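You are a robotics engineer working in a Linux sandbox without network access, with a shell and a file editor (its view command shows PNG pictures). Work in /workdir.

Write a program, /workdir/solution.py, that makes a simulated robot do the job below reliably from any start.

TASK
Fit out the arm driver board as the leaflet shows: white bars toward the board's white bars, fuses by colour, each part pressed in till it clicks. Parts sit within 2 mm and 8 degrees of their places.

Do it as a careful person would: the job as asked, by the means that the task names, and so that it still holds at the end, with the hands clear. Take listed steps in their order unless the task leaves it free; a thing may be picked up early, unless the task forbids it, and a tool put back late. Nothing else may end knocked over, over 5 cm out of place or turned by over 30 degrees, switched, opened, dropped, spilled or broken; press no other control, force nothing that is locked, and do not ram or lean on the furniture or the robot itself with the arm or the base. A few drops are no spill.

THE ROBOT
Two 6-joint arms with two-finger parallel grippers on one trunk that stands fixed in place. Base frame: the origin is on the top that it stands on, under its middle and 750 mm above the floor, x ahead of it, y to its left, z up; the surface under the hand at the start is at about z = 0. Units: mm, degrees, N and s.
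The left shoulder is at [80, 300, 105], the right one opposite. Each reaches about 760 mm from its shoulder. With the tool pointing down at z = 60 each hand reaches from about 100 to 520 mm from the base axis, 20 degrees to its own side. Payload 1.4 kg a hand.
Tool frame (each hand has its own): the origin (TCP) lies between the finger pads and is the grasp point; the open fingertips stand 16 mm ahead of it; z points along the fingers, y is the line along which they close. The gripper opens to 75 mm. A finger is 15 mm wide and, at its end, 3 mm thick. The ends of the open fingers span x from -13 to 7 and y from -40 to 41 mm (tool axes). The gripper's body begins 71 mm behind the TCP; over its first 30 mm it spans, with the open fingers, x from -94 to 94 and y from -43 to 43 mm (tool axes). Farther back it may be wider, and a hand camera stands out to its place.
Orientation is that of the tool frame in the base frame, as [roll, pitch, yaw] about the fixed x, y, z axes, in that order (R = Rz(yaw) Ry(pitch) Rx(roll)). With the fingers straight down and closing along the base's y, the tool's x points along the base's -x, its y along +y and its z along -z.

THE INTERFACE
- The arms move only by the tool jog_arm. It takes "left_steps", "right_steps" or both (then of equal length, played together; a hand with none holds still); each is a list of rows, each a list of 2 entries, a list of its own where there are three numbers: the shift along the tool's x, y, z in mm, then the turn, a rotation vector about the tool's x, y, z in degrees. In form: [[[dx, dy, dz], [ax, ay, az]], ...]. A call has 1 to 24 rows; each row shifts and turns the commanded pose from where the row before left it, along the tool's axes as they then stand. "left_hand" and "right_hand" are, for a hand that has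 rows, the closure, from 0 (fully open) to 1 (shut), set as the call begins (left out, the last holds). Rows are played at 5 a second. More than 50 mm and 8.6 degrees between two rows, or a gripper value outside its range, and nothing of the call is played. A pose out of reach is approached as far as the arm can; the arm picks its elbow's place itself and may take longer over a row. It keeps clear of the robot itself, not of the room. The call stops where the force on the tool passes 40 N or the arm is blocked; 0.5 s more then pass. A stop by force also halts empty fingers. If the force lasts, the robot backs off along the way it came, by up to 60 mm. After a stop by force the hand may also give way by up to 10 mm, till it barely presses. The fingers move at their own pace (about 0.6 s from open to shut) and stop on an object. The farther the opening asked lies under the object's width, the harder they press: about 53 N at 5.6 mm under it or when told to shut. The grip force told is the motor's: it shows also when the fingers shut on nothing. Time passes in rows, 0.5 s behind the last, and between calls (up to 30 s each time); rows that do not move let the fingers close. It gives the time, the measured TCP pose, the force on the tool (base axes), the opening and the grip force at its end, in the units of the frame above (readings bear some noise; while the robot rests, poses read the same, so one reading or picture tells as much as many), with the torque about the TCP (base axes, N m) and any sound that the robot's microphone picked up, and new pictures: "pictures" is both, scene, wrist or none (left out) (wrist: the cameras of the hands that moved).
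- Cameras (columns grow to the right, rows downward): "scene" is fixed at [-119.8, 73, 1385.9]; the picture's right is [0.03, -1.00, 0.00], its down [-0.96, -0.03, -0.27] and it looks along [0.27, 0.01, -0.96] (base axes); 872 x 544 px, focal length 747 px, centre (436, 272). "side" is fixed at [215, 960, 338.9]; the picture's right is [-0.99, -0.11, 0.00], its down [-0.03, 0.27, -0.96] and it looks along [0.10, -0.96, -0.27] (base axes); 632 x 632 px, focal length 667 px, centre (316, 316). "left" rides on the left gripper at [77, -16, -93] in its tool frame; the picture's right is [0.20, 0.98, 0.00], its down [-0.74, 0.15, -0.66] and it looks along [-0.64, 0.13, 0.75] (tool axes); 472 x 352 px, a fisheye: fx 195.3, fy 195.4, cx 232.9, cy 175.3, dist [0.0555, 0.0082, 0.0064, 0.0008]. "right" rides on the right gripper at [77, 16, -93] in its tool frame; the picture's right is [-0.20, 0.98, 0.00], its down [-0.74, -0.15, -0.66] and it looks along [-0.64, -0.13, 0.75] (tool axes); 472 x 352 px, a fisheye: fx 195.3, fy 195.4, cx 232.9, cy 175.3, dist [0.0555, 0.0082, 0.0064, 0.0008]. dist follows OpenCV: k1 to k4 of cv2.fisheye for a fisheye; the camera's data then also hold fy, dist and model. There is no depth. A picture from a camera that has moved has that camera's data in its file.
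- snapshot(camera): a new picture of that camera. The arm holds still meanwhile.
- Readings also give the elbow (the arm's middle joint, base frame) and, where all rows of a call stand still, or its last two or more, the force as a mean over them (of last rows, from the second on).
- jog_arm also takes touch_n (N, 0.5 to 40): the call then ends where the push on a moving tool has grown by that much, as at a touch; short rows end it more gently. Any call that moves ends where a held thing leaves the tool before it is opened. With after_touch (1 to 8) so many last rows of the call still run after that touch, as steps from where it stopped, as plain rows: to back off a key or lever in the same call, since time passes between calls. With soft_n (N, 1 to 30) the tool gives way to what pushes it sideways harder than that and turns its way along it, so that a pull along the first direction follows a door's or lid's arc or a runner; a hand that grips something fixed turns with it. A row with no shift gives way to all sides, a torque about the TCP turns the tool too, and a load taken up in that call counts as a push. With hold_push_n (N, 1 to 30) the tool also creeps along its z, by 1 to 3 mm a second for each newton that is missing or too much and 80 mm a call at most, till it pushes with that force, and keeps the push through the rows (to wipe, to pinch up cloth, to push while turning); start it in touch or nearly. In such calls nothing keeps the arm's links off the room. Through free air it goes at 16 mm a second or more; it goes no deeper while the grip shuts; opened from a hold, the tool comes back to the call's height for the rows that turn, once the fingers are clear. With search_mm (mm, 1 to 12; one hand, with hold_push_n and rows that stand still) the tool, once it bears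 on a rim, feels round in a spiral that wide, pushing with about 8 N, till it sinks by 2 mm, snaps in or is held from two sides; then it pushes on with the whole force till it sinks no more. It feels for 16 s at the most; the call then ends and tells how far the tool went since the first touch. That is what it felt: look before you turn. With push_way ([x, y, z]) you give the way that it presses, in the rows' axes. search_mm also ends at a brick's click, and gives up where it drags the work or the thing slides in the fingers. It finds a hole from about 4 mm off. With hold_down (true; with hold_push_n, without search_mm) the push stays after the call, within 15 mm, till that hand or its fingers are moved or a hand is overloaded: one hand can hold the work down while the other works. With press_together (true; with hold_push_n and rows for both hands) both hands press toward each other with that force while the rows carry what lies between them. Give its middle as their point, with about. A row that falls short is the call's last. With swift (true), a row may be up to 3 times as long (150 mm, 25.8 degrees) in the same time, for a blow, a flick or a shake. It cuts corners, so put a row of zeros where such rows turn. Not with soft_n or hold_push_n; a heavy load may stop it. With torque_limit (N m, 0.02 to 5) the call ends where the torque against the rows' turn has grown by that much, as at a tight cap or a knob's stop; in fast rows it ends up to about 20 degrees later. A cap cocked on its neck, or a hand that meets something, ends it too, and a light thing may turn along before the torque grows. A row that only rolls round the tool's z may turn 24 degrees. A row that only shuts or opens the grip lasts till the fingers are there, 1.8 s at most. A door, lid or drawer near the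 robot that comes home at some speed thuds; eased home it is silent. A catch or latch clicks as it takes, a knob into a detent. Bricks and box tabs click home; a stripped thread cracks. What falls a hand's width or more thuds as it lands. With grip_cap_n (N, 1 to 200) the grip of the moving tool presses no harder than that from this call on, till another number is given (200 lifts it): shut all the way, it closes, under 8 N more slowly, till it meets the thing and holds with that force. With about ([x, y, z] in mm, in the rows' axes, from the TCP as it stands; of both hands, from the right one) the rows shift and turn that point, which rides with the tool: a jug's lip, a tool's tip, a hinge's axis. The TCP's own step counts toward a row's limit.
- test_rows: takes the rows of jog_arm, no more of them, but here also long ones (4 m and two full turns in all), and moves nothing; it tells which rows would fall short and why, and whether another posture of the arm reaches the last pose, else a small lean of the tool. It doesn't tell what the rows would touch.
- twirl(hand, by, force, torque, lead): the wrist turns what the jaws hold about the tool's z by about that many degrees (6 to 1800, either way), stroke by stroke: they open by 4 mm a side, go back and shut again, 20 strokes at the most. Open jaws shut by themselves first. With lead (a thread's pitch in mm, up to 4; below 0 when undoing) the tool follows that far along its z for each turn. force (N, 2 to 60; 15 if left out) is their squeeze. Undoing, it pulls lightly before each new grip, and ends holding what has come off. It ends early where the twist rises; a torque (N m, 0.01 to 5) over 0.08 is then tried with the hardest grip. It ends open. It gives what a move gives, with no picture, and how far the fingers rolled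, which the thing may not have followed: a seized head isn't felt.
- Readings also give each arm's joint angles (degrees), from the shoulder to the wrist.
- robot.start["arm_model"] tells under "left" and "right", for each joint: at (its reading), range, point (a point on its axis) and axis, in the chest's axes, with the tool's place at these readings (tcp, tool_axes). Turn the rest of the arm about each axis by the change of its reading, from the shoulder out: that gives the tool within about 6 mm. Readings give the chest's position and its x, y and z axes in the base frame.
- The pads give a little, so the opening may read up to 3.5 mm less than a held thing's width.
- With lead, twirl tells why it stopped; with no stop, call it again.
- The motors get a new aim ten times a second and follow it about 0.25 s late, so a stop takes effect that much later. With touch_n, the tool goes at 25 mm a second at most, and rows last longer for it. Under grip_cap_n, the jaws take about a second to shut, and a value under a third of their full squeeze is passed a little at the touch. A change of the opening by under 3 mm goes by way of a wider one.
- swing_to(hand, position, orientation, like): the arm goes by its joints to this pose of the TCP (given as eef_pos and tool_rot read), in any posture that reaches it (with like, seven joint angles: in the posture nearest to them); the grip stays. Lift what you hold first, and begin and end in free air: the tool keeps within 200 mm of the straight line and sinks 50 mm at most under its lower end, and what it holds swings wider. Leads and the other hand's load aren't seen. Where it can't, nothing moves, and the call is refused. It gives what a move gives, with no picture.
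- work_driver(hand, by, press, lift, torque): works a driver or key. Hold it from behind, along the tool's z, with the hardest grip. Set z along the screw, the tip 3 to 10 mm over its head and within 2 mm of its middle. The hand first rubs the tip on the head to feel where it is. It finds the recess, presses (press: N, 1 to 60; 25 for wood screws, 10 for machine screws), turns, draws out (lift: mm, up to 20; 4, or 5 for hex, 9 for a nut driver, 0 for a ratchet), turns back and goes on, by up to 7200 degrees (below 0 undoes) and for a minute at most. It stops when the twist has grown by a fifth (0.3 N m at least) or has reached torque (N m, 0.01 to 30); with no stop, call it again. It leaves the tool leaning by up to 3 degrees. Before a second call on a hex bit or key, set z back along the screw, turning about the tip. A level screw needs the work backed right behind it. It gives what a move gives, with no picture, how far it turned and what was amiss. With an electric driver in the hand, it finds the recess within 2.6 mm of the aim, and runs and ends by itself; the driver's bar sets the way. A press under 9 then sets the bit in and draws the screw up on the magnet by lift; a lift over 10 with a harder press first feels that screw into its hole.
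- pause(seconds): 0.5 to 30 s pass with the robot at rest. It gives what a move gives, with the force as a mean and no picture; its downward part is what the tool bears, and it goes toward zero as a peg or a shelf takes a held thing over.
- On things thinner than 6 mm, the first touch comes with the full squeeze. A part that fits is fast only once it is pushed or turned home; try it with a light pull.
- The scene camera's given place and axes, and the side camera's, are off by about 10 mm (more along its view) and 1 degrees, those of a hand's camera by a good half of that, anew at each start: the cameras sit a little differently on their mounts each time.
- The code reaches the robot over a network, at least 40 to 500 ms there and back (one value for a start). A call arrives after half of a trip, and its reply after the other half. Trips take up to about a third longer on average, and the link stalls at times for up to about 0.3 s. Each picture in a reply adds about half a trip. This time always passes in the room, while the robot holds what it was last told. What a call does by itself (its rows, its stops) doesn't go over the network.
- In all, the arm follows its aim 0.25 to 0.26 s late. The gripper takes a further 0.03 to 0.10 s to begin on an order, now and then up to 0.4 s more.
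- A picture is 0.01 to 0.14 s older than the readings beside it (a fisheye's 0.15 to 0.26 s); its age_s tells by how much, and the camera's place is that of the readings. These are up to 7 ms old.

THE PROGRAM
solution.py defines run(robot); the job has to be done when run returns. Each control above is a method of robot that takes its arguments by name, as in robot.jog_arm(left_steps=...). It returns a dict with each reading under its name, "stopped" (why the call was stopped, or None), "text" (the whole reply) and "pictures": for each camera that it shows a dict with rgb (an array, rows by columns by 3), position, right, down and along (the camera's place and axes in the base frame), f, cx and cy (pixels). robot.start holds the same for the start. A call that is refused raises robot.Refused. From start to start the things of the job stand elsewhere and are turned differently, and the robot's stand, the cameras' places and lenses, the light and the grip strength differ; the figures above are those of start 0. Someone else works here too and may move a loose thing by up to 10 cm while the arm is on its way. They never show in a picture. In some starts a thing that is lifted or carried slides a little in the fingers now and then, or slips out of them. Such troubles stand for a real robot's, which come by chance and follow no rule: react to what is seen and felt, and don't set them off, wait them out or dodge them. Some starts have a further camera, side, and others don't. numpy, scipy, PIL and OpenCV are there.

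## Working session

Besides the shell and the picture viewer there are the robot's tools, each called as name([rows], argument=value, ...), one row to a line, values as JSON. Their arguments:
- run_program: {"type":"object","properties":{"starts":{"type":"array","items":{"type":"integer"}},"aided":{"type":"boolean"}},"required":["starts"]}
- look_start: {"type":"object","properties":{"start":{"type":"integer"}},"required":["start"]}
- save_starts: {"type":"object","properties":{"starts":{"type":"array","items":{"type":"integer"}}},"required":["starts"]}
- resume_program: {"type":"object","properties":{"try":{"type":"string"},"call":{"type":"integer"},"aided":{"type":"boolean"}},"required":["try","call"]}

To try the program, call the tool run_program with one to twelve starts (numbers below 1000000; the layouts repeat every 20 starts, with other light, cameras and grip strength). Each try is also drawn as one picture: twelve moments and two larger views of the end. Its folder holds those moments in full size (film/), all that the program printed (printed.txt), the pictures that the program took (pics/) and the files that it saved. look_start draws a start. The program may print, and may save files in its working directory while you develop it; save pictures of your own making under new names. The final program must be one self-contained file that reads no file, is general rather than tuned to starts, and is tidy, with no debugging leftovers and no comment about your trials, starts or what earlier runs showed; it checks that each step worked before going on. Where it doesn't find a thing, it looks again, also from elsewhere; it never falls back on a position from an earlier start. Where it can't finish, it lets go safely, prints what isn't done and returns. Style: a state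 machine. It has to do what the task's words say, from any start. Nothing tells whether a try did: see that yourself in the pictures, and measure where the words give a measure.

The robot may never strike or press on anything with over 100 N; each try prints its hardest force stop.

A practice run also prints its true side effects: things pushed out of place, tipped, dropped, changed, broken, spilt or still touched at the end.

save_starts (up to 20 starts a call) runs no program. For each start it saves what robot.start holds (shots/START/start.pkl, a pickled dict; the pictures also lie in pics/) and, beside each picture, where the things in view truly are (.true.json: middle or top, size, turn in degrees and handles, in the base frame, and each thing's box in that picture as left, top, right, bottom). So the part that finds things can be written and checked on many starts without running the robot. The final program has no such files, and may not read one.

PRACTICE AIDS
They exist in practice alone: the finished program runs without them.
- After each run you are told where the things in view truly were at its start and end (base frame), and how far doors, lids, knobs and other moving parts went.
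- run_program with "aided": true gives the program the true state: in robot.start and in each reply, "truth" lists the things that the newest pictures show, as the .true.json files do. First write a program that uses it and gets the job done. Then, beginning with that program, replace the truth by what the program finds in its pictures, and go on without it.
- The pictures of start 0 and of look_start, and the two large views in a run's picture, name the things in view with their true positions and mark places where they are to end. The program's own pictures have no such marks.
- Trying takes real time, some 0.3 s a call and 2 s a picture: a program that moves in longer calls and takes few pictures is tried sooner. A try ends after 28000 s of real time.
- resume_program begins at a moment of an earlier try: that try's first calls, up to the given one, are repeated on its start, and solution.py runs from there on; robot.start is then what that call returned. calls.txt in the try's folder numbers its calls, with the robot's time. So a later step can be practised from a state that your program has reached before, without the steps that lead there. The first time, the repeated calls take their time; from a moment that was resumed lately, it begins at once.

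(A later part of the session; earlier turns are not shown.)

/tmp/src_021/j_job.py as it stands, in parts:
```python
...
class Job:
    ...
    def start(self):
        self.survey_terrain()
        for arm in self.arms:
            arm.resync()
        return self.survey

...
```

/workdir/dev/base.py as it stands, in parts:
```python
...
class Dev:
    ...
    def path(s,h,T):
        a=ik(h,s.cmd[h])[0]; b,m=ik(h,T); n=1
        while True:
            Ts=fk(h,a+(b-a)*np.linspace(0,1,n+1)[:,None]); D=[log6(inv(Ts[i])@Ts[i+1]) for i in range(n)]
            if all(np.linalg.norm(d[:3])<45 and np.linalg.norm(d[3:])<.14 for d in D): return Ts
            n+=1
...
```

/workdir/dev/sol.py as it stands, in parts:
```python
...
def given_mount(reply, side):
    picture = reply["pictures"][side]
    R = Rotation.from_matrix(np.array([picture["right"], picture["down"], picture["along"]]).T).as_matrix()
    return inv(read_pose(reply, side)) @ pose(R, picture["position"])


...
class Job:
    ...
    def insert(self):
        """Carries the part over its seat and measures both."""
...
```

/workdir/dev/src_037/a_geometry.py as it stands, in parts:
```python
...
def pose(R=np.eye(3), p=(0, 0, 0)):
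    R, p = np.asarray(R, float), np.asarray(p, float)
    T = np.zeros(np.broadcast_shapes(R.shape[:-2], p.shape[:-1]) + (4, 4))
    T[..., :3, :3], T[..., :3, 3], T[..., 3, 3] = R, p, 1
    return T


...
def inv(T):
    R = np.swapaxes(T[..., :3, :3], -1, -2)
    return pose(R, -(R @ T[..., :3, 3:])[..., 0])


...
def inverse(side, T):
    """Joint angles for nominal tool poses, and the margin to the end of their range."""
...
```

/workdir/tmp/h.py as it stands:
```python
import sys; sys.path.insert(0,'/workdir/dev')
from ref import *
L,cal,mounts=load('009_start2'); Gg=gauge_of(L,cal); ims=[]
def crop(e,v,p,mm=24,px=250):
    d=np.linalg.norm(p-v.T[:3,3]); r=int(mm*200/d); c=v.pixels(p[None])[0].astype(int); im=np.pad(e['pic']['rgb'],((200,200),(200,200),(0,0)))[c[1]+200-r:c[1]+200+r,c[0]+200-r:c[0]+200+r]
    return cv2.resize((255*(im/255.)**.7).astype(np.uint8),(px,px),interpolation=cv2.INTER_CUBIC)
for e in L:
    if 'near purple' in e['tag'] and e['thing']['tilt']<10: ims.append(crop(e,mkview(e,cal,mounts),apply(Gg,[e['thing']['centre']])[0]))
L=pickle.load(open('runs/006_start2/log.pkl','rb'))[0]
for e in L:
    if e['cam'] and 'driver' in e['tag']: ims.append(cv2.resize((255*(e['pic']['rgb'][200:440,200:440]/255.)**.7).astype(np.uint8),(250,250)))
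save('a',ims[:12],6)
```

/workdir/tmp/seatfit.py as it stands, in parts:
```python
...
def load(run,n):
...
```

View /workdir/tmp/s2.png

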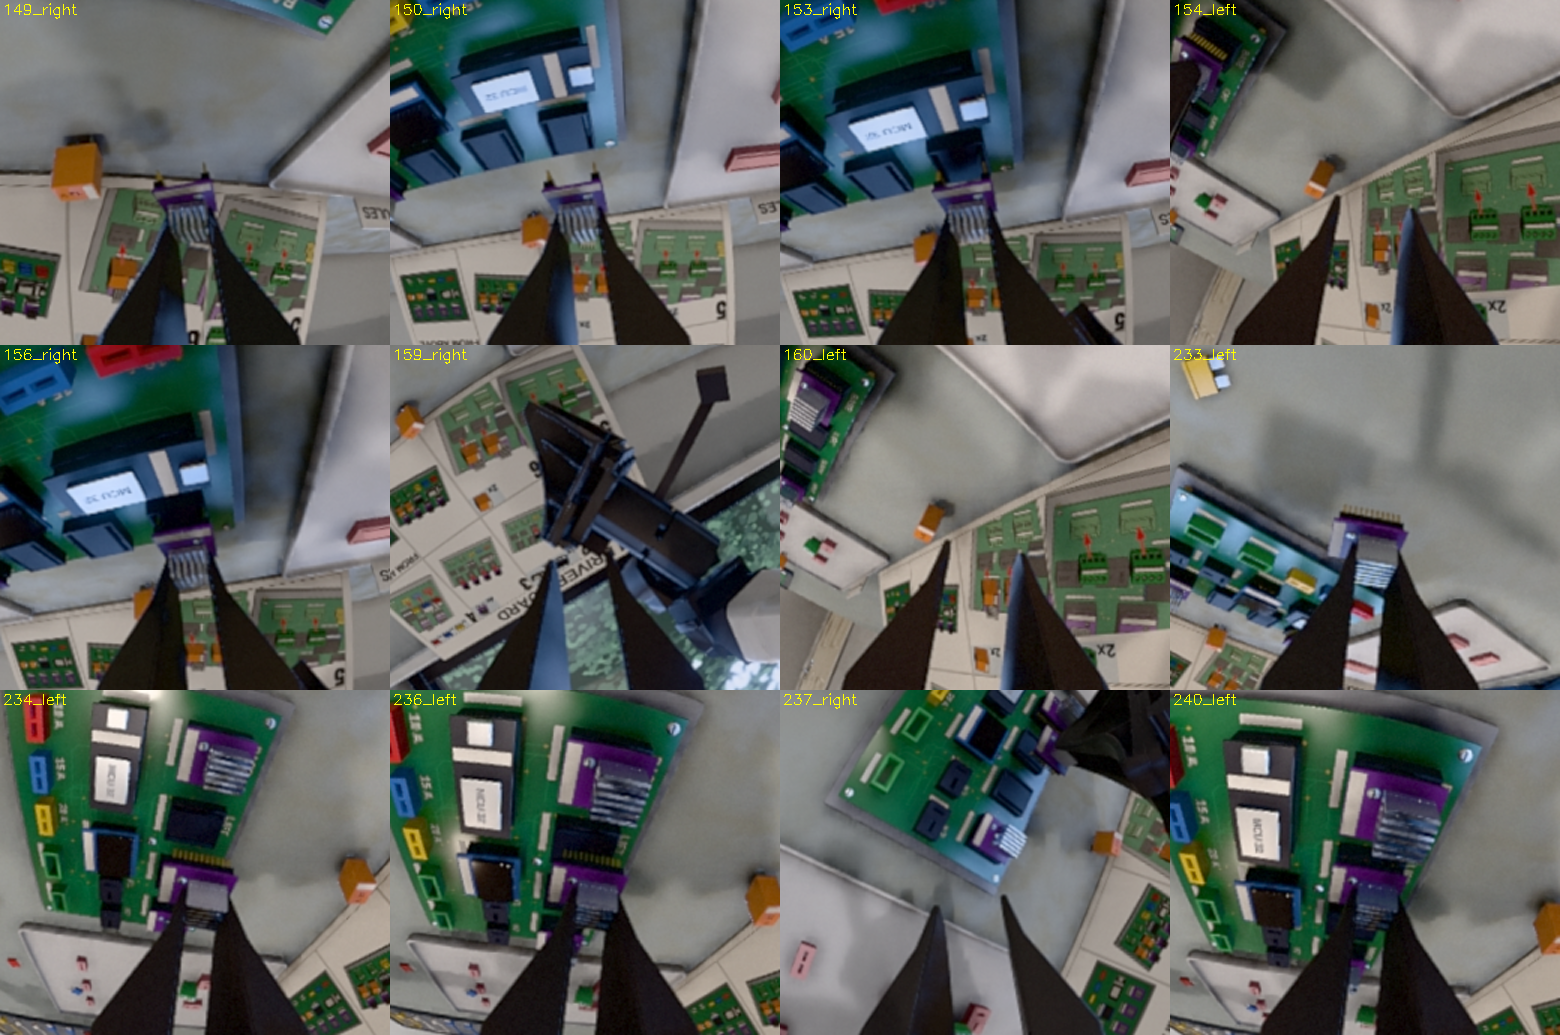

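View /workdir/runs/037_start81/film.png

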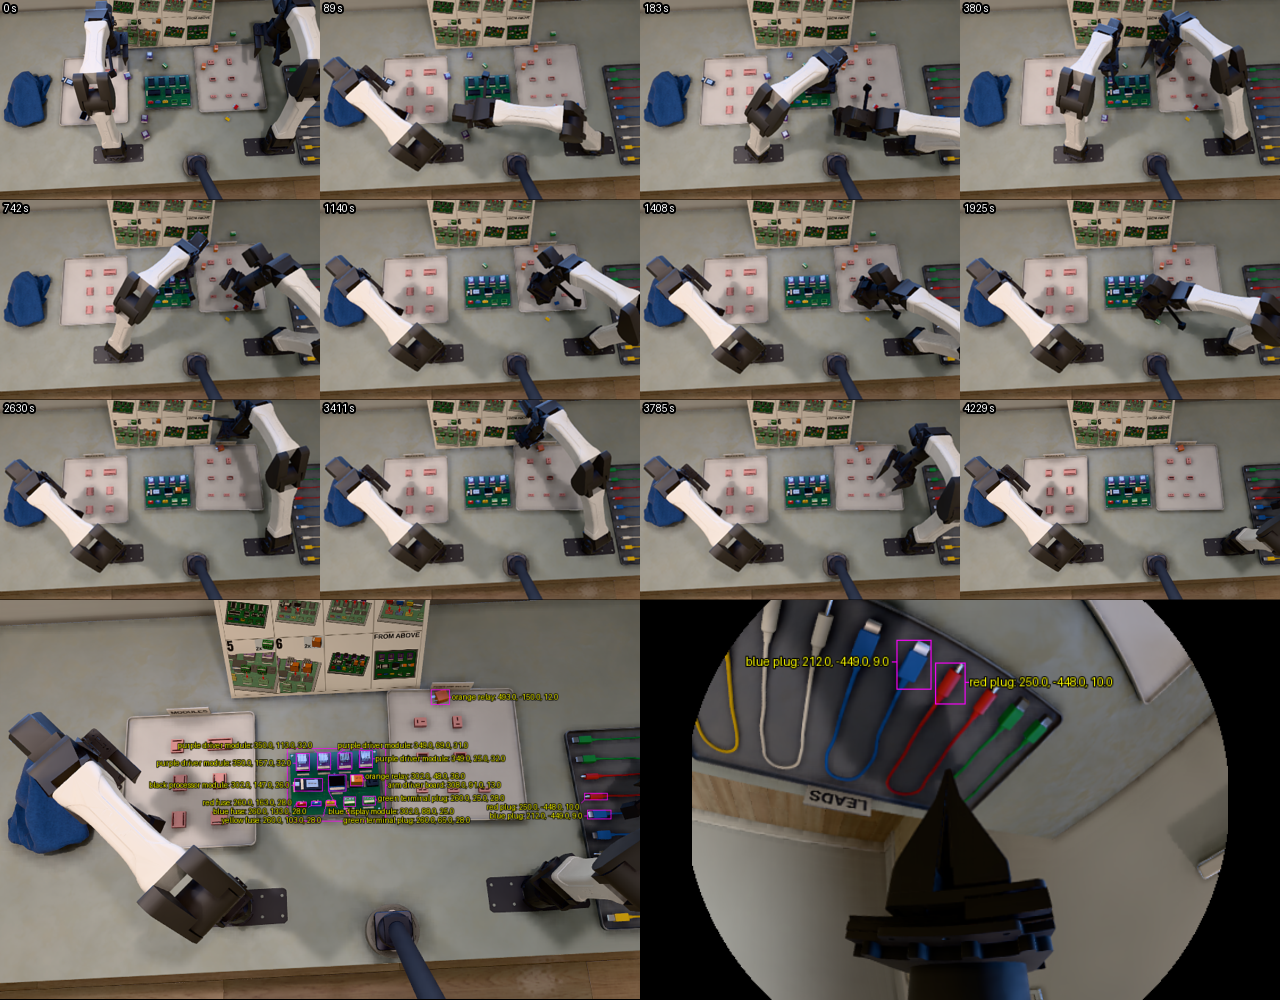

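```bash
cd /workdir; export OMP_NUM_THREADS=1 OPENBLAS_NUM_THREADS=1; cat src/a_geometry.py | sed -n 60,161p; cat > tmp/qs.py <<'E'
import sys,json,glob,pickle
sys.path.insert(0,'/workdir/tmp')
from seatfit import *
def campose(f):
    p=json.load(open(f)); R=Rotation.from_matrix(np.array([p['right'],p['down'],p['along']]).T).as_matrix(); return S.pose(R,p['position'])
st=pickle.load(open(glob.glob('/workdir/shots/*/start.pkl')[0],'rb'))
M={s:S.given_mount(st,s) for s in S.SIDES}
def q_of(run,n):
    f=[x for x in glob.glob('/workdir/runs/%s/pics/%03d_*.json'%(run,n)) if 'left' in x or 'right' in x][0]; side='left' if 'left' in f else 'right'
    T=campose(f)@S.inv(M[side]); q,m=S.inverse(side,T); return side,T,q,m
if __name__=='__main__':
  for n in sys.argv[2].split(','):
    side,T,q,m=q_of(sys.argv[1],int(n)); print(n,side,T[:3,3],'z',np.round(T[:3,2]*100),'q',q/S.DEG,'margin %.2f'%m)
E
python3 tmp/qs.py 037_start86 149,150,153,156,159
```

```text
def apply(T, points):
    """Points (n x 3) carried by one pose or by each of many."""
    return np.asarray(points, float) @ np.swapaxes(T[..., :3, :3], -1, -2) + T[..., None, :3, 3]


def exp6(v):
    """Pose from a shift and a rotation vector."""
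    v = np.asarray(v, float)
    R = Rotation.from_rotvec(v[..., 3:].reshape(-1, 3)).as_matrix()
    return pose(R.reshape(v.shape[:-1] + (3, 3)), v[..., :3])


def log6(T):
    turn = Rotation.from_matrix(T[..., :3, :3].reshape(-1, 3, 3)).as_rotvec()
    return np.concatenate([T[..., :3, 3], turn.reshape(T.shape[:-2] + (3,))], -1)


def gap_between(A, B):
    """Distance and angle between two poses."""
    v = log6(inv(A) @ B)
    return np.linalg.norm(v[..., :3], axis=-1), np.linalg.norm(v[..., 3:], axis=-1)


def blend(A, B, shares):
    """Poses on the straight way from A to B."""
    return A @ exp6(np.multiply.outer(shares, log6(inv(A) @ B)))


def spread(mm, degrees):
    """Standard deviations of a pose."""
    return np.r_[np.broadcast_to(mm, 3), np.broadcast_to(degrees, 3) * DEG]


def carried_spread(T, mm, degrees):
    """The covariance, in a pose's own axes, of errors along and about the axes that the pose is given in."""
    back = T[:3, :3].T
    change = np.block([[back, back @ np.cross(T[:3, 3], np.eye(3))], [np.zeros((3, 3)), back]])
    return change @ np.diag(spread(mm, degrees) ** 2) @ change.T


# ---------------------------------------------------------------- kinematics

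ARM_FOOT = {"left": (60, 300, 0), "right": (60, -300, 0)}
JOINT_AXES = (2, 1, 1, 1, 0, 2)
JOINT_STEPS = ((0, 0, 105), (20, 0, 0), (0, 0, 264), (245, 0, 60), (0, 0, -74), (0, 0, 0))
JOINT_RANGE = DEG * np.array([(-148, 148), (-88, 118), (-88, 85), (-178, -2), (-88, 88), (-118, 118)])
LINK_MASSES = ((1, 1.2, (0, 0, 132)), (2, 1.0, (120, 0, 55)), (3, 0.46, (50, 0, -55)),
               (4, 0.35, (0, 0, -5)), (5, 0.65, (-5, 0, -85)))
DOWN = np.diag([-1.0, 1.0, -1.0])
SHOULDER = np.eye(6)[1]
WRIST_IN_TOOL = np.array([-44, 0, -166.3])


def links(side, q):
    """Nominal frames of the six joints and of the tool."""
    q = np.asarray(q, float)
    frames = [pose(p=ARM_FOOT[side])]
    for j in range(6):
        frames.append(frames[-1] @ pose(rot(JOINT_AXES[j], q[..., j]), JOINT_STEPS[j]))
    return frames[1:] + [frames[-1] @ pose(DOWN, WRIST_IN_TOOL)]


def forward(side, q):
    return links(side, q)[-1]


def inverse(side, T):
    """Joint angles for nominal tool poses, and the margin to the end of their range."""
    R = T[..., :3, :3]
    wrist = T[..., :3, 3] + R @ WRIST_IN_TOOL - ARM_FOOT[side]
    q1 = np.arctan2(wrist[..., 1], wrist[..., 0])
    M = rot(2, -q1) @ R @ DOWN
    pitch = np.arctan2(M[..., 0, 2], M[..., 2, 2])
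    q5 = -np.arcsin(np.clip(M[..., 1, 2], -1, 1))
    q6 = np.arctan2(M[..., 1, 0], M[..., 1, 1])
    out = np.hypot(wrist[..., 0], wrist[..., 1]) - 20 + 74 * np.sin(pitch)
    up = wrist[..., 2] - 105 + 74 * np.cos(pitch)
    span, upper, fore = np.hypot(out, up), 264, np.hypot(245, 60)
    bend = np.arccos(np.clip((span ** 2 + upper ** 2 - fore ** 2) / (2 * span * upper), -1, 1))
    q2 = np.arctan2(out, up) - bend
    q23 = np.arctan2(60, 245) - np.arctan2(up - upper * np.cos(q2), out - upper * np.sin(q2))
    q = np.stack([q1, q2, q23 - q2, pitch - q23, q5, q6], -1)
    margin = np.minimum(q - JOINT_RANGE[:, 0], JOINT_RANGE[:, 1] - q).min(-1)
    return q, np.minimum(margin, (upper + fore - span) / 200)


def gravity_load(q):
    """Rough torque of the arm's own weight on each joint, in N m."""
    frames = links("left", q)
    load = np.zeros(np.shape(q))
    for link, mass, centre in LINK_MASSES:
        point = apply(frames[link], [centre])[..., 0, :]
        for j in range(link + 1):
            lever, axis = point - frames[j][..., :3, 3], frames[j][..., :3, JOINT_AXES[j]]
            load[..., j] += mass * 0.00981 * (lever[..., 0] * axis[..., 1] - lever[..., 1] * axis[..., 0])
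    return load


def tool_pose(p, yaw=0.0, pitch=0.0, roll=0.0):
    """Tool at p; with all angles at zero it points down, the camera toward the robot."""
    return pose(rot(2, yaw) @ rot(1, pitch) @ rot(0, roll) @ DOWN, p)

149 right [465.2  10.9  69.2] z [ 45.  24. -86.] q [ 37.9  36.1 -17.8 -48.4  -5.  -13.7] margin 0.33
150 right [358.7  17.   87.8] z [ 46.   3. -89.] q [ 49.8  24.   -5.4 -38.6 -19.5 -50. ] margin 0.48
153 right [360.8  18.7  65.4] z [ 48.   4. -87.] q [ 50.   24.1   0.  -45.3 -20.3 -50.8] margin 0.55
156 right [356.3  16.   52.7] z [ 45.   2. -89.] q [ 50.   25.3   0.6 -45.1 -19.5 -50.6] margin 0.56
159 right [357.7  35.4 248.2] z [ 81.  29. -51.] q [ 55.3   0.8   3.6 -58.1 -30.1 -50.6] margin 0.60
```

```bash
cd /workdir; sed -n 1,221p src/e_room.py
```

```text
# ------------------------------------------------------------------ clearance

def finger_points(gap):
    """Points on both fingers, dense near the tips."""
    sections = np.array(FINGER)
    points = []
    for z in (TIP, TIP - 2.5, 9, 4, -2, -9, -17, -26, -36, -46, -55):
        low, high, inner, thin, thick = (np.interp(-z, -sections[:, 0], column) for column in sections.T[1:])
        rounding = 2.5 * (z == TIP)
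        for share in np.linspace(0, 1, 4 if z > -10 else 3):
            x = low + rounding + share * (high - low - 2 * rounding)
            faces = (inner, thin + share * (thick - thin)) if z > 0 or share == 0 else (thin + share * (thick - thin),)
            points += [(x, side * (gap / 2 + y), z) for y in faces for side in (-1, 1)]
    return np.array(points)


def body_points(side):
    """Points on the gripper's body and on its camera."""
    y = -16 if side == "left" else 16
    body = itertools.product((-94, -60, -25, 12), (-48, -16, 16, 48), (-66,))
    back = itertools.product((-94, 12), (-48, 0, 48), (-95,))
    camera = [(x, y + dy, z) for x, z in ((96, -82), (66, -92), (108, -106), (70, -125)) for dy in (-19, 19)]
    return np.array([*body, *back, *camera], float)


def arm_balls(side, q, gap):
    """Centres of balls that cover an arm from the foot to the fingers; BALL_RADII has their sizes."""
    frames, y = links(side, q), gap / 2
    pairs = (-70, 25, -82), (-15, 25, -82), (-70, y + 10, -58), (-18, y + 10, -55), (-22, y + 5, -24), (-3, y + 1, 0)
    hand = [(-44, 0, -120), (30, 0, -125), (84, -16 if side == "left" else 16, -106)]
    hand += [(x, sign * across, z) for x, across, z in pairs for sign in (-1, 1)]
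    spots = ((0, [(0, 0, -75), (0, 0, -35)]), (1, [(0, 0, z) for z in range(0, 265, 44)]),
             (2, [(x, 0, 60) for x in (50, 110, 160, 205, 245)]), (3, [(0, 0, -74), (62, 0, -74)]), (6, hand))
    return np.concatenate([apply(frames[link], points) for link, points in spots], -2)


BALL_RADII = np.r_[42, 42, 46, [36] * 5, 54, 52, 36, 34, 36, 46, 44, 44, 40, 22, 30, np.repeat([34, 34, 27, 27, 23, 17], 2)]
SHOULDER_BALLS, WRIST_BALLS, HAND_BALLS = np.s_[:8], np.s_[10:17], np.s_[16:]
LINK_BALLS, ARM_BALLS = np.s_[:16], np.s_[:19]


def room_between(a, b, first=np.s_[:], second=np.s_[:]):
    """Least distance between the chosen balls of two arms."""
    a, b = a[..., first, :], b[..., second, :]
    squares = (a ** 2).sum(-1)[..., None] + (b ** 2).sum(-1)[..., None, :] - 2 * a @ np.swapaxes(b, -1, -2)
    return (np.sqrt(abs(squares)) - BALL_RADII[first, None] - BALL_RADII[second]).min((-1, -2))


class Terrain:
    """Heights of all that stands on the table, in cells of 1 mm."""

    LOW, SIZE, TALL = np.array([-200, -950]), np.array([1000, 1900]), 255
    RADII = np.array([0, 1, 2, 3, 5, 8, 12, 17, 24, 33, 45, 62])

    def __init__(self, floors, obstacles):
        """Takes lists of convex solids, as their corners: those to stand on, and those to keep clear of."""
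        self.floor, layers = self.heights(floors), [self.heights(obstacles)]
        for step in np.diff(self.RADII):
            grown = layers[-1]
            for k in range(step):
                shape = cv2.MORPH_CROSS if (self.RADII[len(layers) - 1] + k) % 2 else cv2.MORPH_RECT
                grown = cv2.dilate(grown, cv2.getStructuringElement(shape, (3, 3)))
            layers.append(grown)
        self.layers = np.stack(layers, -1)

    def heights(self, solids):
        heights = np.zeros(self.SIZE, np.uint8)
        for corners in sorted(solids, key=lambda corners: corners[:, 2].max()):
            outline = cv2.convexHull((corners[:, :2] - self.LOW)[:, ::-1].round().astype(np.int32))
            cv2.fillConvexPoly(heights, outline, int(np.clip(round(corners[:, 2].max()), 0, self.TALL)))
        return heights

    def cells(self, points):
        index = np.clip(points[..., :2] - self.LOW + 0.5, 0, self.SIZE - 1).astype(int)
        return index[..., 0], index[..., 1]

    def distance(self, points):
        """From points to the nearest obstacle, up to the largest radius."""
        tops = self.layers[self.cells(points)]
        rise = np.maximum(points[..., 2:].astype(np.float32) - tops, 0)
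        rise[tops == 0], rise[tops == self.TALL] = 99, 0
        across = np.r_[0, (self.RADII[1:] + self.RADII[:-1]) / 2].astype(np.float32)
        return np.sqrt((rise ** 2 + across ** 2).min(-1))

    def height(self, points):
        """Of points over the floor under them."""
        return points[..., 2] - self.floor[self.cells(points)]

    def in_sight(self, points, eyes):
        """Whether nothing stands between points and eyes, but for what is right at the points."""
        rays = eyes - points
        steps = np.minimum(np.array([22, 30, 40, 52, 68, 90, 120, 160]) / np.linalg.norm(rays, axis=-1)[..., None], 1)
        way = points[..., None, :] + rays[..., None, :] * steps[..., None]
        return (way[..., 2] > self.layers[self.cells(way) + (3,)]).all(-1)

    def room(self, T, points):
        """What is left between tool points and the obstacles, and between them and the floor.

        Points far from the fingertips are placed less exactly, and so need more.
        """
        need = 0.5 + 0.06 * np.linalg.norm(points - (0, 0, TIP), axis=1)
        world = apply(T, points)
        return (self.distance(world) - need).min(-1), (self.height(world) - need).min(-1)

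    def arm_room(self, balls):
        """What is left around an arm's wrist and forearm, and between its hand and its own shoulder."""
        wrist = balls[..., WRIST_BALLS, :]
        outside = (np.minimum(self.distance(wrist), wrist[..., 2]) - BALL_RADII[WRIST_BALLS]).min(-1)
        return np.minimum(2 * outside, room_between(balls, balls, SHOULDER_BALLS, HAND_BALLS))


class Blocked(Exception):
    """There is no way to do what was asked."""


class Mover:
    """Moves the two arms clear of the terrain and of each other."""

    ROOM = 18
    STRAY = 22  # is added over the floor, for parts that are not where they were seen
    SHY = 8     # is added between the arms

    def __init__(self, robot, calibration):
        self.ear, self.terrain, self.random = Ear(), None, np.random.default_rng(1)
        self.arms = [Arm(robot, side, calibration, self.ear) for side in SIDES]

    def other(self, arm):
        return self.arms[arm is self.arms[0]]

    @staticmethod
    def points(arm, gap):
        return np.vstack([finger_points(gap), body_points(arm.side)])

    def room(self, arm, q, gap=None, alone=False):
        """The least room around an arm and its load, at each of the joint readings q."""
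        if len(q) > 100:
            return np.concatenate([self.room(arm, half, gap, alone) for half in np.array_split(q, 2)])
        gap, other = arm.gap if gap is None else gap, self.other(arm)
        beside, above = self.terrain.room(arm.tool(q), np.vstack([self.points(arm, gap), arm.load]))
        balls = arm_balls(arm.side, q, max(gap, arm.gap))
        rooms = [beside, above - self.STRAY, self.terrain.arm_room(balls)]
        if not alone:
            rooms.append(room_between(balls, arm_balls(other.side, other.q, other.gap)) - self.SHY)
        return np.min(rooms, 0)

    def ease(self, arm):
        """Takes an arm that is in a tight spot a little way toward where it has more room."""
        now = self.room(arm, arm.q[None])[0]
        steps = self.random.normal(size=(400, 6)) * self.random.uniform(1, 6, (400, 1)) * DEG
        steps = steps[inverse(arm.side, forward(arm.side, arm.q + steps))[1] > 0.03]
        if now < self.ROOM and len(steps):
            rooms = np.array([self.room(arm, arm.q + share * steps) for share in (0.15, 0.4, 0.7, 1)])
            gains = (np.minimum(rooms, self.ROOM + 10).mean(0) - now) * (rooms.min(0) > now - 0.5)
            if gains.max() > 1:
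                arm.follow(arm.arc(arm.q, arm.q + steps[gains.argmax()], 15), free=False)

    def route(self, arm, goal, gap):
        """The shortest of many random ways that keeps its room."""
        ends = np.array([arm.q, goal])
        least = np.minimum(self.room(arm, ends, gap) - 1, self.ROOM)
        ways = [ends]
        for scale in (0.3, 0.6, 1.0, 1.5):
            for shares in ([0.5], [0.1, 0.9], [0, 0.5, 1], [0], [1]):
                noise = self.random.normal(size=(40, len(shares), 6)) * scale * DEG * np.array([10, 22, 22, 25, 20, 15])
                vias = np.clip(arm.q + np.outer(shares, goal - arm.q) + noise, *(JOINT_RANGE + (0.06, -0.06)).T)
                vias = vias[inverse(arm.side, forward(arm.side, vias))[1].min(1) > 0.03]
                ways += [np.vstack([arm.q, via, goal]) for via in vias]
        ways.sort(key=lambda way: np.linalg.norm(np.diff(way, axis=0) * (4, 4, 3, 2, 2, 1), axis=1).sum())
        for way in ways:
            fine = np.vstack([arm.arc(a, b, 14, 5) for a, b in zip(way, way[1:])])
            along = np.cumsum(np.linalg.norm(np.diff(forward(arm.side, fine)[:, :3, 3], axis=0, prepend=0), axis=1))
            need = np.minimum(np.minimum(least[0] + 0.1 * (along - along[0]), least[1] + 0.1 * (along[-1] - along)),
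                              self.ROOM)
            if all((self.room(arm, fine[k::4], gap) >= need[k::4]).all() for k in range(min(4, len(fine)))):
                return np.vstack([arm.arc(a, b) for a, b in zip(way, way[1:])])
        raise Blocked("no free way")

    def travel(self, arm, goal, **options):
        if arm.adrift:
            arm.resync()
        return arm.follow(self.route(arm, goal, options.get("gap")), **options)

    def vantages(self, arm, aims, distances, count=3000):
        """Random joint readings from which the camera looks down on one of the aims, with the cameras' poses."""
        draw = self.random.uniform
        cameras = tool_pose((0, 0, 0), draw(-np.pi, np.pi, count), draw(-45, 30, count) * DEG,
                            draw(-25, 25, count) * DEG) @ arm.mount
        rays = arm.lens.rays(draw(110, 360, count), draw(40, 140, count)).T
        offsets = (cameras[:, :3, :3] @ rays[..., None])[..., 0] * draw(*distances, (count, 1))
        cameras[:, :3, 3] = self.random.choice(aims, count) - offsets
        q, margin = arm.joints(cameras @ inv(arm.mount))
        good = (margin > 0.07) & (offsets[:, 2] < -0.45 * np.linalg.norm(offsets, axis=1))
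        return q[good], cameras[good]

    @staticmethod
    def sharpness(arm, cameras, points):
        """How well each camera would see each point: pixels to the mm across and along the table, in the mean."""
        local = apply(inv(cameras), points)
        at = np.clip(arm.lens.project(local), 0, arm.lens.size - 1).astype(int)
        distance = np.linalg.norm(local, axis=-1)
        steepness = np.clip((cameras[..., None, 2, 3] - points[:, 2]) / distance, 0, 1)
        return arm.lens.valid[at[..., 1], at[..., 0]] * arm.lens.focal[0] / distance * np.sqrt(steepness)

    def go_to_best(self, arm, q, scores, room, **options):
        """Goes to the best of the joint readings q that has room and a way to it, and tells whether there was one."""
        order = np.argsort(-(scores - 0.04 * np.linalg.norm(q - arm.q, axis=1)))
        for first in range(0, len(order), 100):
            batch = order[first:first + 100]
            for i in batch[self.room(arm, q[batch]) > room][:2]:
                try:
                    self.travel(arm, q[i], **options)
                    return True
                except Blocked:
                    continue
        return False

    def look_from_best(self, arm, q, scores, room=14):
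        if not self.go_to_best(arm, q, scores, room, still=2, pictures="wrist"):
            raise Blocked("no place to look from")
        return arm.view()
```

```bash
cd /workdir; export OMP_NUM_THREADS=1 OPENBLAS_NUM_THREADS=1; ls runs/037_start86/pics/*.png | sed 's/.*\///; s/_left.png/L/; s/_right.png/R/' | sort -n | tr '\n' ' '; echo; wc -l runs/037_start86/calls.txt; grep -v jog_arm runs/037_start86/calls.txt | tr '\n' ';'; echo; awk 'NR>=128 && NR<=170 {printf "%s:%.1f ", $1, $2-p} {p=$2}' runs/037_start86/calls.txt; echo; python3 tmp/qs.py 037_start86 159,162,163,164,165,166,167,168 2>/dev/null; cat runs/037_start86/pics/159_right.json; cat runs/037_start86/pics/156_right.json
```

```text
000L 000R 000_scene.png 000_side.png 005L 006L 008L 010L 011L 013L 014L 017R 018R 020R 021R 023R 024R 026R 027R 029R 030R 035L 037L 039L 040L 043L 045L 053L 055L 058L 059R 062L 066L 067R 071L 074L 075L 082L 083L 086L 087R 094L 097L 098R 101R 102R 103R 110R 113R 115R 116L 118R 119L 122R 124R 125L 129R 132R 133L 137L 139L 141R 149R 150R 153R 154L 156R 159R 160L 163L 164L 165L 166L 168L 176L 177L 178L 180L 190L 192L 196L 197L 199L 203R 220R 221R 222R 224L 233L 234L 236L 237R 240L 243L 244R 247L 248L 249L 259L 260L 262L 263L 271L 273L 277L 278R 281L 284L 285R 287R 288R 292R 295R 296R 297R 305R 306R 310R 311R 312R 313R 320R 322R 323R 325L 326L 340L 344R 346L 347L 359L 364R 366L 367L 376L 378L 380L 381R 383L 386L 387R 390L 393L 394R 396R 397R 398R 401R 403R 404R 406R 408R 414R 415R 416R 417L 418L 431L 432L 443L 446R 447L 448L 459L 463R 464L 465L 473L 476R 480R 481R 482R 484L 492L 494L 496R 497R 504R 506R 508R 509L 514R 517R 519L 521R 522R 523R 529R 531R 532L 533L 541L 543L 546L 547R 551L 554L 555R 557R 558R 559R 564R 566R 567R 570R 571L 573R 574L 580R 583R 584L 586R 587R 588R 593R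 594R 596R 597L 600R 604R 605L 607R 608R 610R 615R 616R 618R 619L 621R 624R 625L 627R 630R 631R 638R 639R 641R 642L 648R 651R 652L 654R 655R 
598 runs/037_start86/calls.txt
1 2.0 s swing_to;3 5.4 s swing_to;246 729.6 s swing_to;250 735.3 s swing_to;350 993.2 s swing_to;
128:0.9 129:6.0 130:2.1 131:4.2 132:5.4 133:5.6 134:5.7 135:1.7 136:1.2 137:1.5 138:1.6 139:1.4 140:1.6 141:1.2 142:1.6 143:2.2 144:3.2 145:12.5 146:1.6 147:1.3 148:1.4 149:1.4 150:1.6 151:1.4 152:1.4 153:1.8 154:1.7 155:12.5 156:1.2 157:1.8 158:2.2 159:1.8 160:1.8 161:4.0 162:6.8 163:8.9 164:2.6 165:5.5 166:1.6 167:2.4 168:2.0 169:1.8 170:2.1 
159 right [357.7  35.4 248.2] z [ 81.  29. -51.] q [ 55.3   0.8   3.6 -58.1 -30.1 -50.6] margin 0.60
{"position": [236.3, 48.2, 245.5], "right": [0.075, 0.8137, 0.5764], "down": [-0.0923, -0.5699, 0.8165], "along": [0.9929, -0.1145, 0.0324], "f": 195.3, "cx": 232.9, "cy": 175.3, "fy": 195.4, "dist": [0.0555, 0.0082, 0.0064, 0.0008], "model": "fisheye", "age_s": 0.172}{"position": [246.0, 35.4, 101.4], "right": [0.2355, 0.9611, 0.1445], "down": [0.3478, -0.2222, 0.9109], "along": [0.9076, -0.1643, -0.3866], "f": 195.3, "cx": 232.9, "cy": 175.3, "fy": 195.4, "dist": [0.0555, 0.0082, 0.0064, 0.0008], "model": "fisheye", "age_s": 0.178}
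```

```bash
cd /workdir; export OMP_NUM_THREADS=1 OPENBLAS_NUM_THREADS=1; awk 'NR>=104 && NR<=150 {printf "%s:%.1f ", $1, $2-p} {p=$2}' runs/037_start86/calls.txt; echo; ls -l --time-style=full-iso runs/037_start86/pics/{149,150,153,154,156,159,160,163}*.png | awk '{print $7,$9}'; python3 tmp/qs.py 037_start86 132,141,203,220,221,222,237,244,278,285,287,288,292,295;  python3 tmp/qs.py 037_start86 163,164,165,166,168,176,177,178,180,190,192,196,197,199,224,233; cat use.sh; cat dev/tjam.py | head -30
```

```text
104:1.6 105:4.8 106:5.5 107:1.1 108:5.6 109:1.5 110:8.4 111:4.8 112:1.6 113:1.3 114:1.8 115:1.6 116:1.6 117:1.8 118:1.7 119:3.1 120:5.4 121:1.5 122:2.0 123:3.4 124:4.3 125:5.3 126:1.4 127:2.2 128:0.9 129:6.0 130:2.1 131:4.2 132:5.4 133:5.6 134:5.7 135:1.7 136:1.2 137:1.5 138:1.6 139:1.4 140:1.6 141:1.2 142:1.6 143:2.2 144:3.2 145:12.5 146:1.6 147:1.3 148:1.4 149:1.4 150:1.6 
00:00:00.000000000 runs/037_start86/pics/149_right.png
00:00:00.000000000 runs/037_start86/pics/150_right.png
00:00:00.000000000 runs/037_start86/pics/153_right.png
00:00:00.000000000 runs/037_start86/pics/154_left.png
00:00:00.000000000 runs/037_start86/pics/156_right.png
00:00:00.000000000 runs/037_start86/pics/159_right.png
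00:00:00.000000000 runs/037_start86/pics/160_left.png
00:00:00.000000000 runs/037_start86/pics/163_left.png
132 right [ 363.  -116.    96.2] z [   3.    1. -100.] q [ 27.7  25.   -9.8 -17.   -0.3 -31.5] margin 0.26
141 right [447.6   5.9  74.1] z [ 42.  27. -86.] q [ 37.9  31.8 -12.2 -49.6  -2.8 -14.5] margin 0.39
203 right [204.  -26.8 101.8] z [ 21.  20. -96.] q [ 72.3   0.8  20.4 -36.   -8.   45.5] margin 0.59
220 right [231.7   1.3 270.3] z [ 71.  69. -13.] q [ 83.2 -28.3  46.  -97.8 -38.8  64.1] margin 0.68
221 right [245.6  27.2  95.6] z [ 49.  15. -86.] q [ 73.1  15.    8.7 -42.4 -25.3  16.9] margin 0.68
222 right [237.4  18.9  98.1] z [ 62.  40. -68.] q [ 73.   -2.9  33.2 -70.2 -28.5  -4.4] margin 0.90
237 right [ 332.1 -184.3  103.6] z [ 15.  62. -77.] q [ -3.    1.8  30.4 -40.9  39.  -46.9] margin 0.68
244 right [ 333.3 -184.1  104.4] z [ 15.  62. -77.] q [ -2.9   2.   30.1 -40.9  39.  -46.9] margin 0.68
278 right [258.3 -80.8 115.7] z [ 33.  45. -83.] q [ 57.6 -24.5  45.1 -54.2  -2.1  87.2] margin 0.54
285 right [257.3 -81.1 113.8] z [ 33.  44. -83.] q [ 57.8 -24.5  45.4 -54.3  -2.2  87.3] margin 0.54
287 right [ 299.9 -289.    55.2] z [ 37.  73. -58.] q [-24.8 -11.   49.1 -40.6  54.8  95.9] margin 0.39
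288 right [ 253.2 -335.2   39.2] z [ 75.  31. -59.] q [-38.  -47.6  72.7 -58.9  45.   57.6] margin 0.21
292 right [ 242.1 -339.4   40.9] z [ 73.  30. -61.] q [-41.8 -47.8  71.  -52.6  45.7  61.4] margin 0.24
295 right [ 239.1 -332.3   62.4] z [ 41.  45. -79.] q [-30.9 -29.7  52.7 -31.5  36.8  86.9] margin 0.52
163 left [391.   18.3 103.9] z [ 20. -19. -96.] q [-39.   31.7 -21.8 -25.8  -1.6   8. ] margin 0.29
164 left [378.2  55.5  81.1] z [ 46.  29. -84.] q [-44.7  20.7   1.1 -30.2  31.7  89.7] margin 0.49
165 left [217.8 288.5  77.4] z [  3.  38. -93.] q [-16.2 -13.9  38.4 -20.   21.9  45.5] margin 0.31
166 left [156.2 206.6  59.2] z [-11. -30. -95.] q [-37.1 -31.3  51.2 -25.4 -18.1 -56.8] margin 0.41
168 left [183.4 269.2  78.7] z [  7. -23. -97.] q [-14.  -34.2  47.8 -20.6 -11.9 -52.3] margin 0.33
176 left [180.1 263.3  82. ] z [ 11. -23. -97.] q [-17.6 -37.3  48.3 -21.1 -10.7 -48.3] margin 0.33
177 left [226.6 208.1  69.7] z [-16. -40. -90.] q [-14.4  -6.7  35.3 -25.3 -25.3 -36.1] margin 0.41
178 left [255.2 217.6  58.6] z [ 35.   3. -94.] q [-24.6 -21.   46.5 -43.7   9.8  30.6] margin 0.67
180 left [187.6 252.8  79.8] z [  -4.    1. -100.] q [-10.6 -19.4  41.3 -19.3   0.3  33. ] margin 0.30
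190 left [183.9 251.3  71.4] z [  -4.   -1. -100.] q [-10.3 -20.5  43.9 -21.4  -0.9  31.8] margin 0.34
192 left [188.7 -41.3  74.9] z [  7.   8. -99.] q [-78.   27.1  -6.5 -16.8   4.6 -71. ] margin 0.26
196 left [186.1 -44.6  88. ] z [   5.    6. -100.] q [-77.9  26.3  -8.7 -15.    3.3 -70.8] margin 0.23
197 left [225.3 -81.5  61.4] z [ 10.   3. -99.] q [-67.8  44.3 -32.5 -12.4   6.   11.1] margin 0.18
199 left [ 163.8 -105.6   72.4] z [-37. -35. -86.] q [ -70.3   18.5    6.8  -38.6  -27.4 -104.1] margin 0.24
224 left [171.8 -51.1  78. ] z [ 26.  12. -96.] q [-73.3  21.7  -1.9 -17.1  16.5 104.8] margin 0.23
233 left [182.5 -46.2  68.7] z [ 25.  14. -96.] q [-71.4  22.8  -1.3 -18.3  16.5 101.3] margin 0.28
#!/bin/bash
printf "import sys\nsys.path.insert(0,'/workdir/dev')\nfrom $1 import run\n" > /workdir/solution.py
from h import *
class T(Dev):
    SAVE=()
    EASED_GRIPS=(),(),()
    def resumed(s):
        s.jams=s.stuck=0; s.holder.reply=s.rob.start
        for l in (s.world.board,*s.world.trays): l.proof=0
    def step(s,state):
        if state.__name__=='locate': return None
        return super().step(state)
def run(robot): main(robot,T)
```

```bash
cd /workdir; cat > solution.py <<'E'
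def run(robot):
    print(robot.start["text"])
    print({k: v for k, v in robot.start.items() if k not in ("text", "pictures", "arm_model")})
    r = robot.jog_arm(right_steps=[[[0, 0, 0], [0, 0, 0]]] * 4)
    print(r["text"])
E
```

```text
(no output)
```

resume_program(try="037_start86", call=124)

```text
start 86: the program ran to its end; ended at 398 s after 1 calls; force stops 1, the hardest at 40 N; side effects: hub driver1 is still touched; picture: runs/038_start86/film.png
truly, at the start (base frame, mm): arm driver board middle [320.0, -50.0, 13.0], turned -90.0 degrees; purple driver module middle [187.0, 256.0, 14.0], turned -156.0 degrees; purple driver module middle [468.0, 14.0, 14.0], turned -63.0 degrees; purple driver module middle [152.0, -80.0, 14.0], turned 76.0 degrees; purple driver module middle [412.0, 305.0, 18.0], turned 74.0 degrees; black processor module middle [171.0, 182.0, 8.0], turned 39.0 degrees; blue display module middle [301.0, 152.0, 13.0], turned -138.0 degrees; orange relay middle [487.0, -41.0, 17.0], turned -75.0 degrees; green terminal plug middle [410.0, -268.0, 17.0], turned 6.0 degrees; orange relay middle [365.0, -432.0, 21.0], turned -136.0 degrees; green terminal plug middle [306.0, -388.0, 16.0], turned 67.0 degrees; red fuse middle [177.0, -291.0, 2.0], turned -81.0 degrees; blue fuse middle [255.0, -346.0, 6.0], turned 61.0 degrees; yellow fuse middle [184.0, -154.0, 2.0], turned 45.0 degrees; fuses and relays tray middle [360.0, -325.0, 21.0], turned -90.0 degrees; modules tray middle [360.0, 225.0, 21.0], turned -90.0 degrees
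truly, at the end (base frame, mm): arm driver board middle [320.0, -50.0, 13.0], turned -90.0 degrees; purple driver module middle [187.0, 256.0, 14.0], turned -156.0 degrees; purple driver module middle [361.0, 16.0, 31.0], turned -90.0 degrees; purple driver module middle [361.0, -116.0, 31.0], turned -90.0 degrees; purple driver module middle [412.0, 305.0, 18.0], turned 74.0 degrees; black processor module middle [314.0, 6.0, 25.0], turned -91.0 degrees; blue display module middle [314.0, -53.0, 25.0], turned -89.0 degrees; orange relay middle [487.0, -41.0, 17.0], turned -75.0 degrees; green terminal plug middle [410.0, -268.0, 17.0], turned 6.0 degrees; orange relay middle [365.0, -432.0, 21.0], turned -136.0 degrees; green terminal plug middle [306.0, -388.0, 16.0], turned 67.0 degrees; red fuse middle [177.0, -291.0, 2.0], turned -81.0 degrees; blue fuse middle [255.0, -346.0, 6.0], turned 61.0 degrees; yellow fuse middle [184.0, -154.0, 2.0], turned 45.0 degrees; driver board leaflet middle [615.0, -50.0, 133.0], turned -90.0 degrees; modules tray middle [360.0, 225.0, 21.0], turned -90.0 degrees
_elbow: [256.1, 218.9, 285.9]
right_eef_pos: [356.2, 16.3, 52.6]
right_tool_rot: [176.5, 26.9, 175.2]
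right_force: [-0.9, -0.9, 22.0]
right_mean force: [-1.63, -1.08, 21.11]
right_wrist_torque: [-0.21, -0.21, -0.04]
right_finger_gap: 16.0
right_gripper_force: 58.3
right_joint angles: [50.0, 25.3, 0.0, 90.6, 44.9, 109.5, 50.6]
right_elbow: [145.0, -198.0, 343.9]
right joints allow a turn about the tool's z of: [60.0, -180.0]
chest position: [0.1, -0.1, 105.0]
chest axes: [[1.0, 0.0, 0.0003], [0.0, 1.0, 0.0], [-0.0003, 0.0, 1.0]]
{'stopped': None, 'time_s': 395.7, 'left_eef_pos': [479.9, 81.0, 106.9], 'left_tool_rot': [-167.7, 22.8, 123.4], 'left_force': [-8.7, 2.9, -2.8], 'left_mean force': [-8.21, 2.36, -2.95], 'left_wrist_torque': [-0.01, -0.05, 0.08], 'left_finger_gap': 30.7, 'left_gripper_force': 0.1, 'left_joint angles': [22.5, 46.9, 0.0, 43.0, 78.0, 67.1, -34.2], 'left_elbow': [256.1, 218.9, 285.9], 'right_eef_pos': [356.2, 16.3, 52.6], 'right_tool_rot': [176.5, 26.9, 175.2], 'right_force': [-0.9, -0.9, 22.0], 'right_mean force': [-1.63, -1.08, 21.11], 'right_wrist_torque': [-0.21, -0.21, -0.04], 'right_finger_gap': 16.0, 'right_gripper_force': 58.3, 'right_joint angles': [50.0, 25.3, 0.0, 90.6, 44.9, 109.5, 50.6], 'right_elbow': [145.0, -198.0, 343.9], "right joints allow a turn about the tool's z of": [60.0, -180.0], 'chest position': [0.1, -0.1, 105.0], 'chest axes': [[1.0, 0.0, 0.0003], [0.0, 1.0, 0.0], [-0.0003, 0.0, 1.0]]}
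time_s: 397.5
left_eef_pos: [479.7, 80.7, 107.1]
left_tool_rot: [-167.7, 22.9, 123.4]
left_force: [-1.2, 0.1, -1.6]
left_mean force: [-8.14, 2.3, -3.0]
left_wrist_torque: [0.01, 0.0, 0.01]
left_finger_gap: 30.7
left_gripper_force: 0.0
left_joint angles: [22.5, 46.8, 0.0, 43.2, 77.9, 67.1, -34.1]
left_elbow: [256.1, 218.9, 285.9]
right_eef_pos: [359.7, 17.4, 51.1]
right_tool_rot: [176.6, 27.8, 174.9]
right_force: [0.0, 0.6, 2.9]
right_mean force: [-1.47, -0.81, 21.38]
right_wrist_torque: [-0.11, -0.13, -0.01]
right_finger_gap: 16.0
right_gripper_force: 58.0
right_joint angles: [50.0, 25.7, 0.0, 90.6, 44.1, 110.3, 50.7]
right_elbow: [146.0, -196.9, 342.9]
right joints allow a turn about the tool's z of: [60.0, -170.0]
chest position: [0.1, -0.1, 105.0]
chest axes: [[1.0, 0.0, 0.0001], [0.0, 1.0, 0.0], [-0.0001, 0.0, 1.0]]
heard: snap
stops so far: 1, the hardest at 40 N
stopped in row 4 (right hand): the force on the tool passed its limit at 40 N (the readings are from after the stop); the commanded pose is now the measured one
```

```bash
cd /workdir; cat > solution.py <<'E'
def run(robot):
    print("\n".join(l for l in robot.start["text"].splitlines() if not l.startswith(("left", "chest"))))
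    print(robot.start["stopped"], [k for k in robot.start if not k.startswith(("left", "right"))])
E
```

```text
(no output)
```

resume_program(try="037_start86", call=125)

```text
start 86: the program ran to its end; ended at 401 s after 0 calls; force stops 0; side effects: hub driver1 is still touched; picture: runs/039_start86/film.png
truly, at the start (base frame, mm): arm driver board middle [320.0, -50.0, 13.0], turned -90.0 degrees; purple driver module middle [187.0, 256.0, 14.0], turned -156.0 degrees; purple driver module middle [468.0, 14.0, 14.0], turned -63.0 degrees; purple driver module middle [152.0, -80.0, 14.0], turned 76.0 degrees; purple driver module middle [412.0, 305.0, 18.0], turned 74.0 degrees; black processor module middle [171.0, 182.0, 8.0], turned 39.0 degrees; blue display module middle [301.0, 152.0, 13.0], turned -138.0 degrees; orange relay middle [487.0, -41.0, 17.0], turned -75.0 degrees; green terminal plug middle [410.0, -268.0, 17.0], turned 6.0 degrees; orange relay middle [365.0, -432.0, 21.0], turned -136.0 degrees; green terminal plug middle [306.0, -388.0, 16.0], turned 67.0 degrees; red fuse middle [177.0, -291.0, 2.0], turned -81.0 degrees; blue fuse middle [255.0, -346.0, 6.0], turned 61.0 degrees; yellow fuse middle [184.0, -154.0, 2.0], turned 45.0 degrees; fuses and relays tray middle [360.0, -325.0, 21.0], turned -90.0 degrees; modules tray middle [360.0, 225.0, 21.0], turned -90.0 degrees
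truly, at the end (base frame, mm): arm driver board middle [320.0, -52.0, 25.0], turned -90.0 degrees; purple driver module middle [187.0, 256.0, 14.0], turned -156.0 degrees; purple driver module middle [361.0, 12.0, 54.0], turned -89.0 degrees; purple driver module middle [361.0, -120.0, 34.0], turned -90.0 degrees; purple driver module middle [412.0, 305.0, 18.0], turned 74.0 degrees; black processor module middle [314.0, 1.0, 45.0], turned -91.0 degrees; blue display module middle [314.0, -57.0, 37.0], turned -89.0 degrees; orange relay middle [487.0, -41.0, 17.0], turned -75.0 degrees; green terminal plug middle [410.0, -268.0, 17.0], turned 6.0 degrees; orange relay middle [365.0, -432.0, 21.0], turned -136.0 degrees; green terminal plug middle [306.0, -388.0, 16.0], turned 67.0 degrees; red fuse middle [177.0, -291.0, 2.0], turned -81.0 degrees; blue fuse middle [255.0, -346.0, 6.0], turned 61.0 degrees; yellow fuse middle [184.0, -154.0, 2.0], turned 45.0 degrees; driver board leaflet middle [615.0, -50.0, 133.0], turned -90.0 degrees; modules tray middle [360.0, 225.0, 21.0], turned -90.0 degrees
time_s: 401.0
right_eef_pos: [360.3, 14.0, 77.1]
right_tool_rot: [174.4, 30.3, 174.4]
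right_force: [3.2, 2.3, -7.4]
right_mean force: [2.8, 2.5, -7.97]
right_wrist_torque: [-0.04, 0.23, -0.08]
right_finger_gap: 16.0
right_gripper_force: 58.3
right_joint angles: [50.0, 21.4, 0.0, 91.5, 44.0, 111.1, 49.8]
right_elbow: [135.0, -211.0, 350.9]
right joints allow a turn about the tool's z of: [60.0, -90.0]
heard: snap
None ['stopped', 'text', 'time_s', 'chest position', 'chest axes', 'heard', 'pictures', 'arm_model']
```

```bash
cd /workdir; export OMP_NUM_THREADS=1 OPENBLAS_NUM_THREADS=1; python3 fin.py w >/dev/null; grep -v jog_arm runs/037_start81/calls.txt | tr '\n' ';'; echo; python3 tmp/qs.py 037_start81 730,737,739,743,746,749,750,751,766,768,769,771,786,787 ; grep -h "push\b.*force\|more.*force" runs/0[23]*/dev.txt | sed 's/.*\(push\|more\).*force/\1/' | python3 -c "
import sys,re,numpy as np
d={'push':[],'more':[]}
for l in sys.stdin:
    k=l.split()[0]; v=[float(x) for x in re.findall(r'-?\d+\.?\d*',l)]
    if len(v)>=3: d[k].append(v[2])
for k in d: print(k,len(d[k]),np.percentile(d[k],[0,2,10,50,90,100]))"
```

```text
1 2.1 s swing_to;3 5.6 s swing_to;332 1029.7 s swing_to;339 1049.8 s swing_to;348 1083.3 s swing_to;355 1102.7 s swing_to;365 1130.0 s swing_to;374 1155.1 s swing_to;424 1344.9 s swing_to;434 1372.2 s swing_to;443 1394.5 s swing_to;452 1430.0 s swing_to;470 1476.5 s swing_to;
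730 right [296.3  59.7  71. ] z [ 30.   5. -95.] q [ 57.3  30.7 -13.1 -29.6 -13.3 -51.8] margin 0.38
737 right [294.9  59.   60.6] z [ 30.   1. -95.] q [ 57.7  32.3 -13.4 -29.1 -14.2 -52.1] margin 0.38
739 right [297.8  60.2  71.5] z [ 32.   3. -95.] q [ 57.6  31.  -13.7 -29.2 -14.5 -52.2] margin 0.37
743 right [296.7  56.2  60.9] z [ 31.  -0. -95.] q [ 57.7  32.5 -13.7 -28.5 -15.1 -52.1] margin 0.37
746 right [290.7  65.5 219.3] z [ 50.  29. -82.] q [ 59.4  14.9 -19.7 -26.7 -16.3 -53.7] margin 0.31
749 right [ 511.1 -139.9  120.5] z [ 25.   3. -97.] q [ 15.2  36.7 -32.3 -19.   -2.3 -75.8] margin 0.19
750 right [488.1 -61.6 120.2] z [  4.  66. -75.] q [ 20.4  38.2 -31.5 -26.5  37.5  51.5] margin 0.19
751 right [469.9 -99.7 132.5] z [ 61.   7. -79.] q [ 28.2  16.4  -0.9 -51.2 -13.2 -29.3] margin 0.54
766 right [472.4 -70.8 188.2] z [ 64.  36. -68.] q [ 25.1  10.9  -0.3 -57.6   3.3 -31.1] margin 0.55
768 right [454.8 -40.3 121.1] z [  1.  28. -96.] q [ 33.8  40.  -39.3 -10.5  13.4  83.9] margin 0.13
769 right [469.  -61.7 122.5] z [ 22.  63. -74.] q [ 25.3  15.6   5.8 -53.6  28.5  93.4] margin 0.43
771 right [ 470.6 -102.2  130.4] z [ 61.   5. -79.] q [ 28.1  16.2  -0.1 -51.8 -13.9 -30. ] margin 0.55
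786 right [467.8 -70.5 183.5] z [ 64.  35. -68.] q [ 25.8  10.1   1.5 -58.3   2.1 -32. ] margin 0.57
787 right [ 539.1 -153.9  118.7] z [ 53. -28. -80.] q [ 21.1  27.  -12.3 -40.7 -26.9 -92.1] margin 0.39
push 636 [-3.3  -0.53  1.85 18.6  21.45 28.  ]
more 43 [18.    21.612 23.3   25.9   27.36  28.   ]
```

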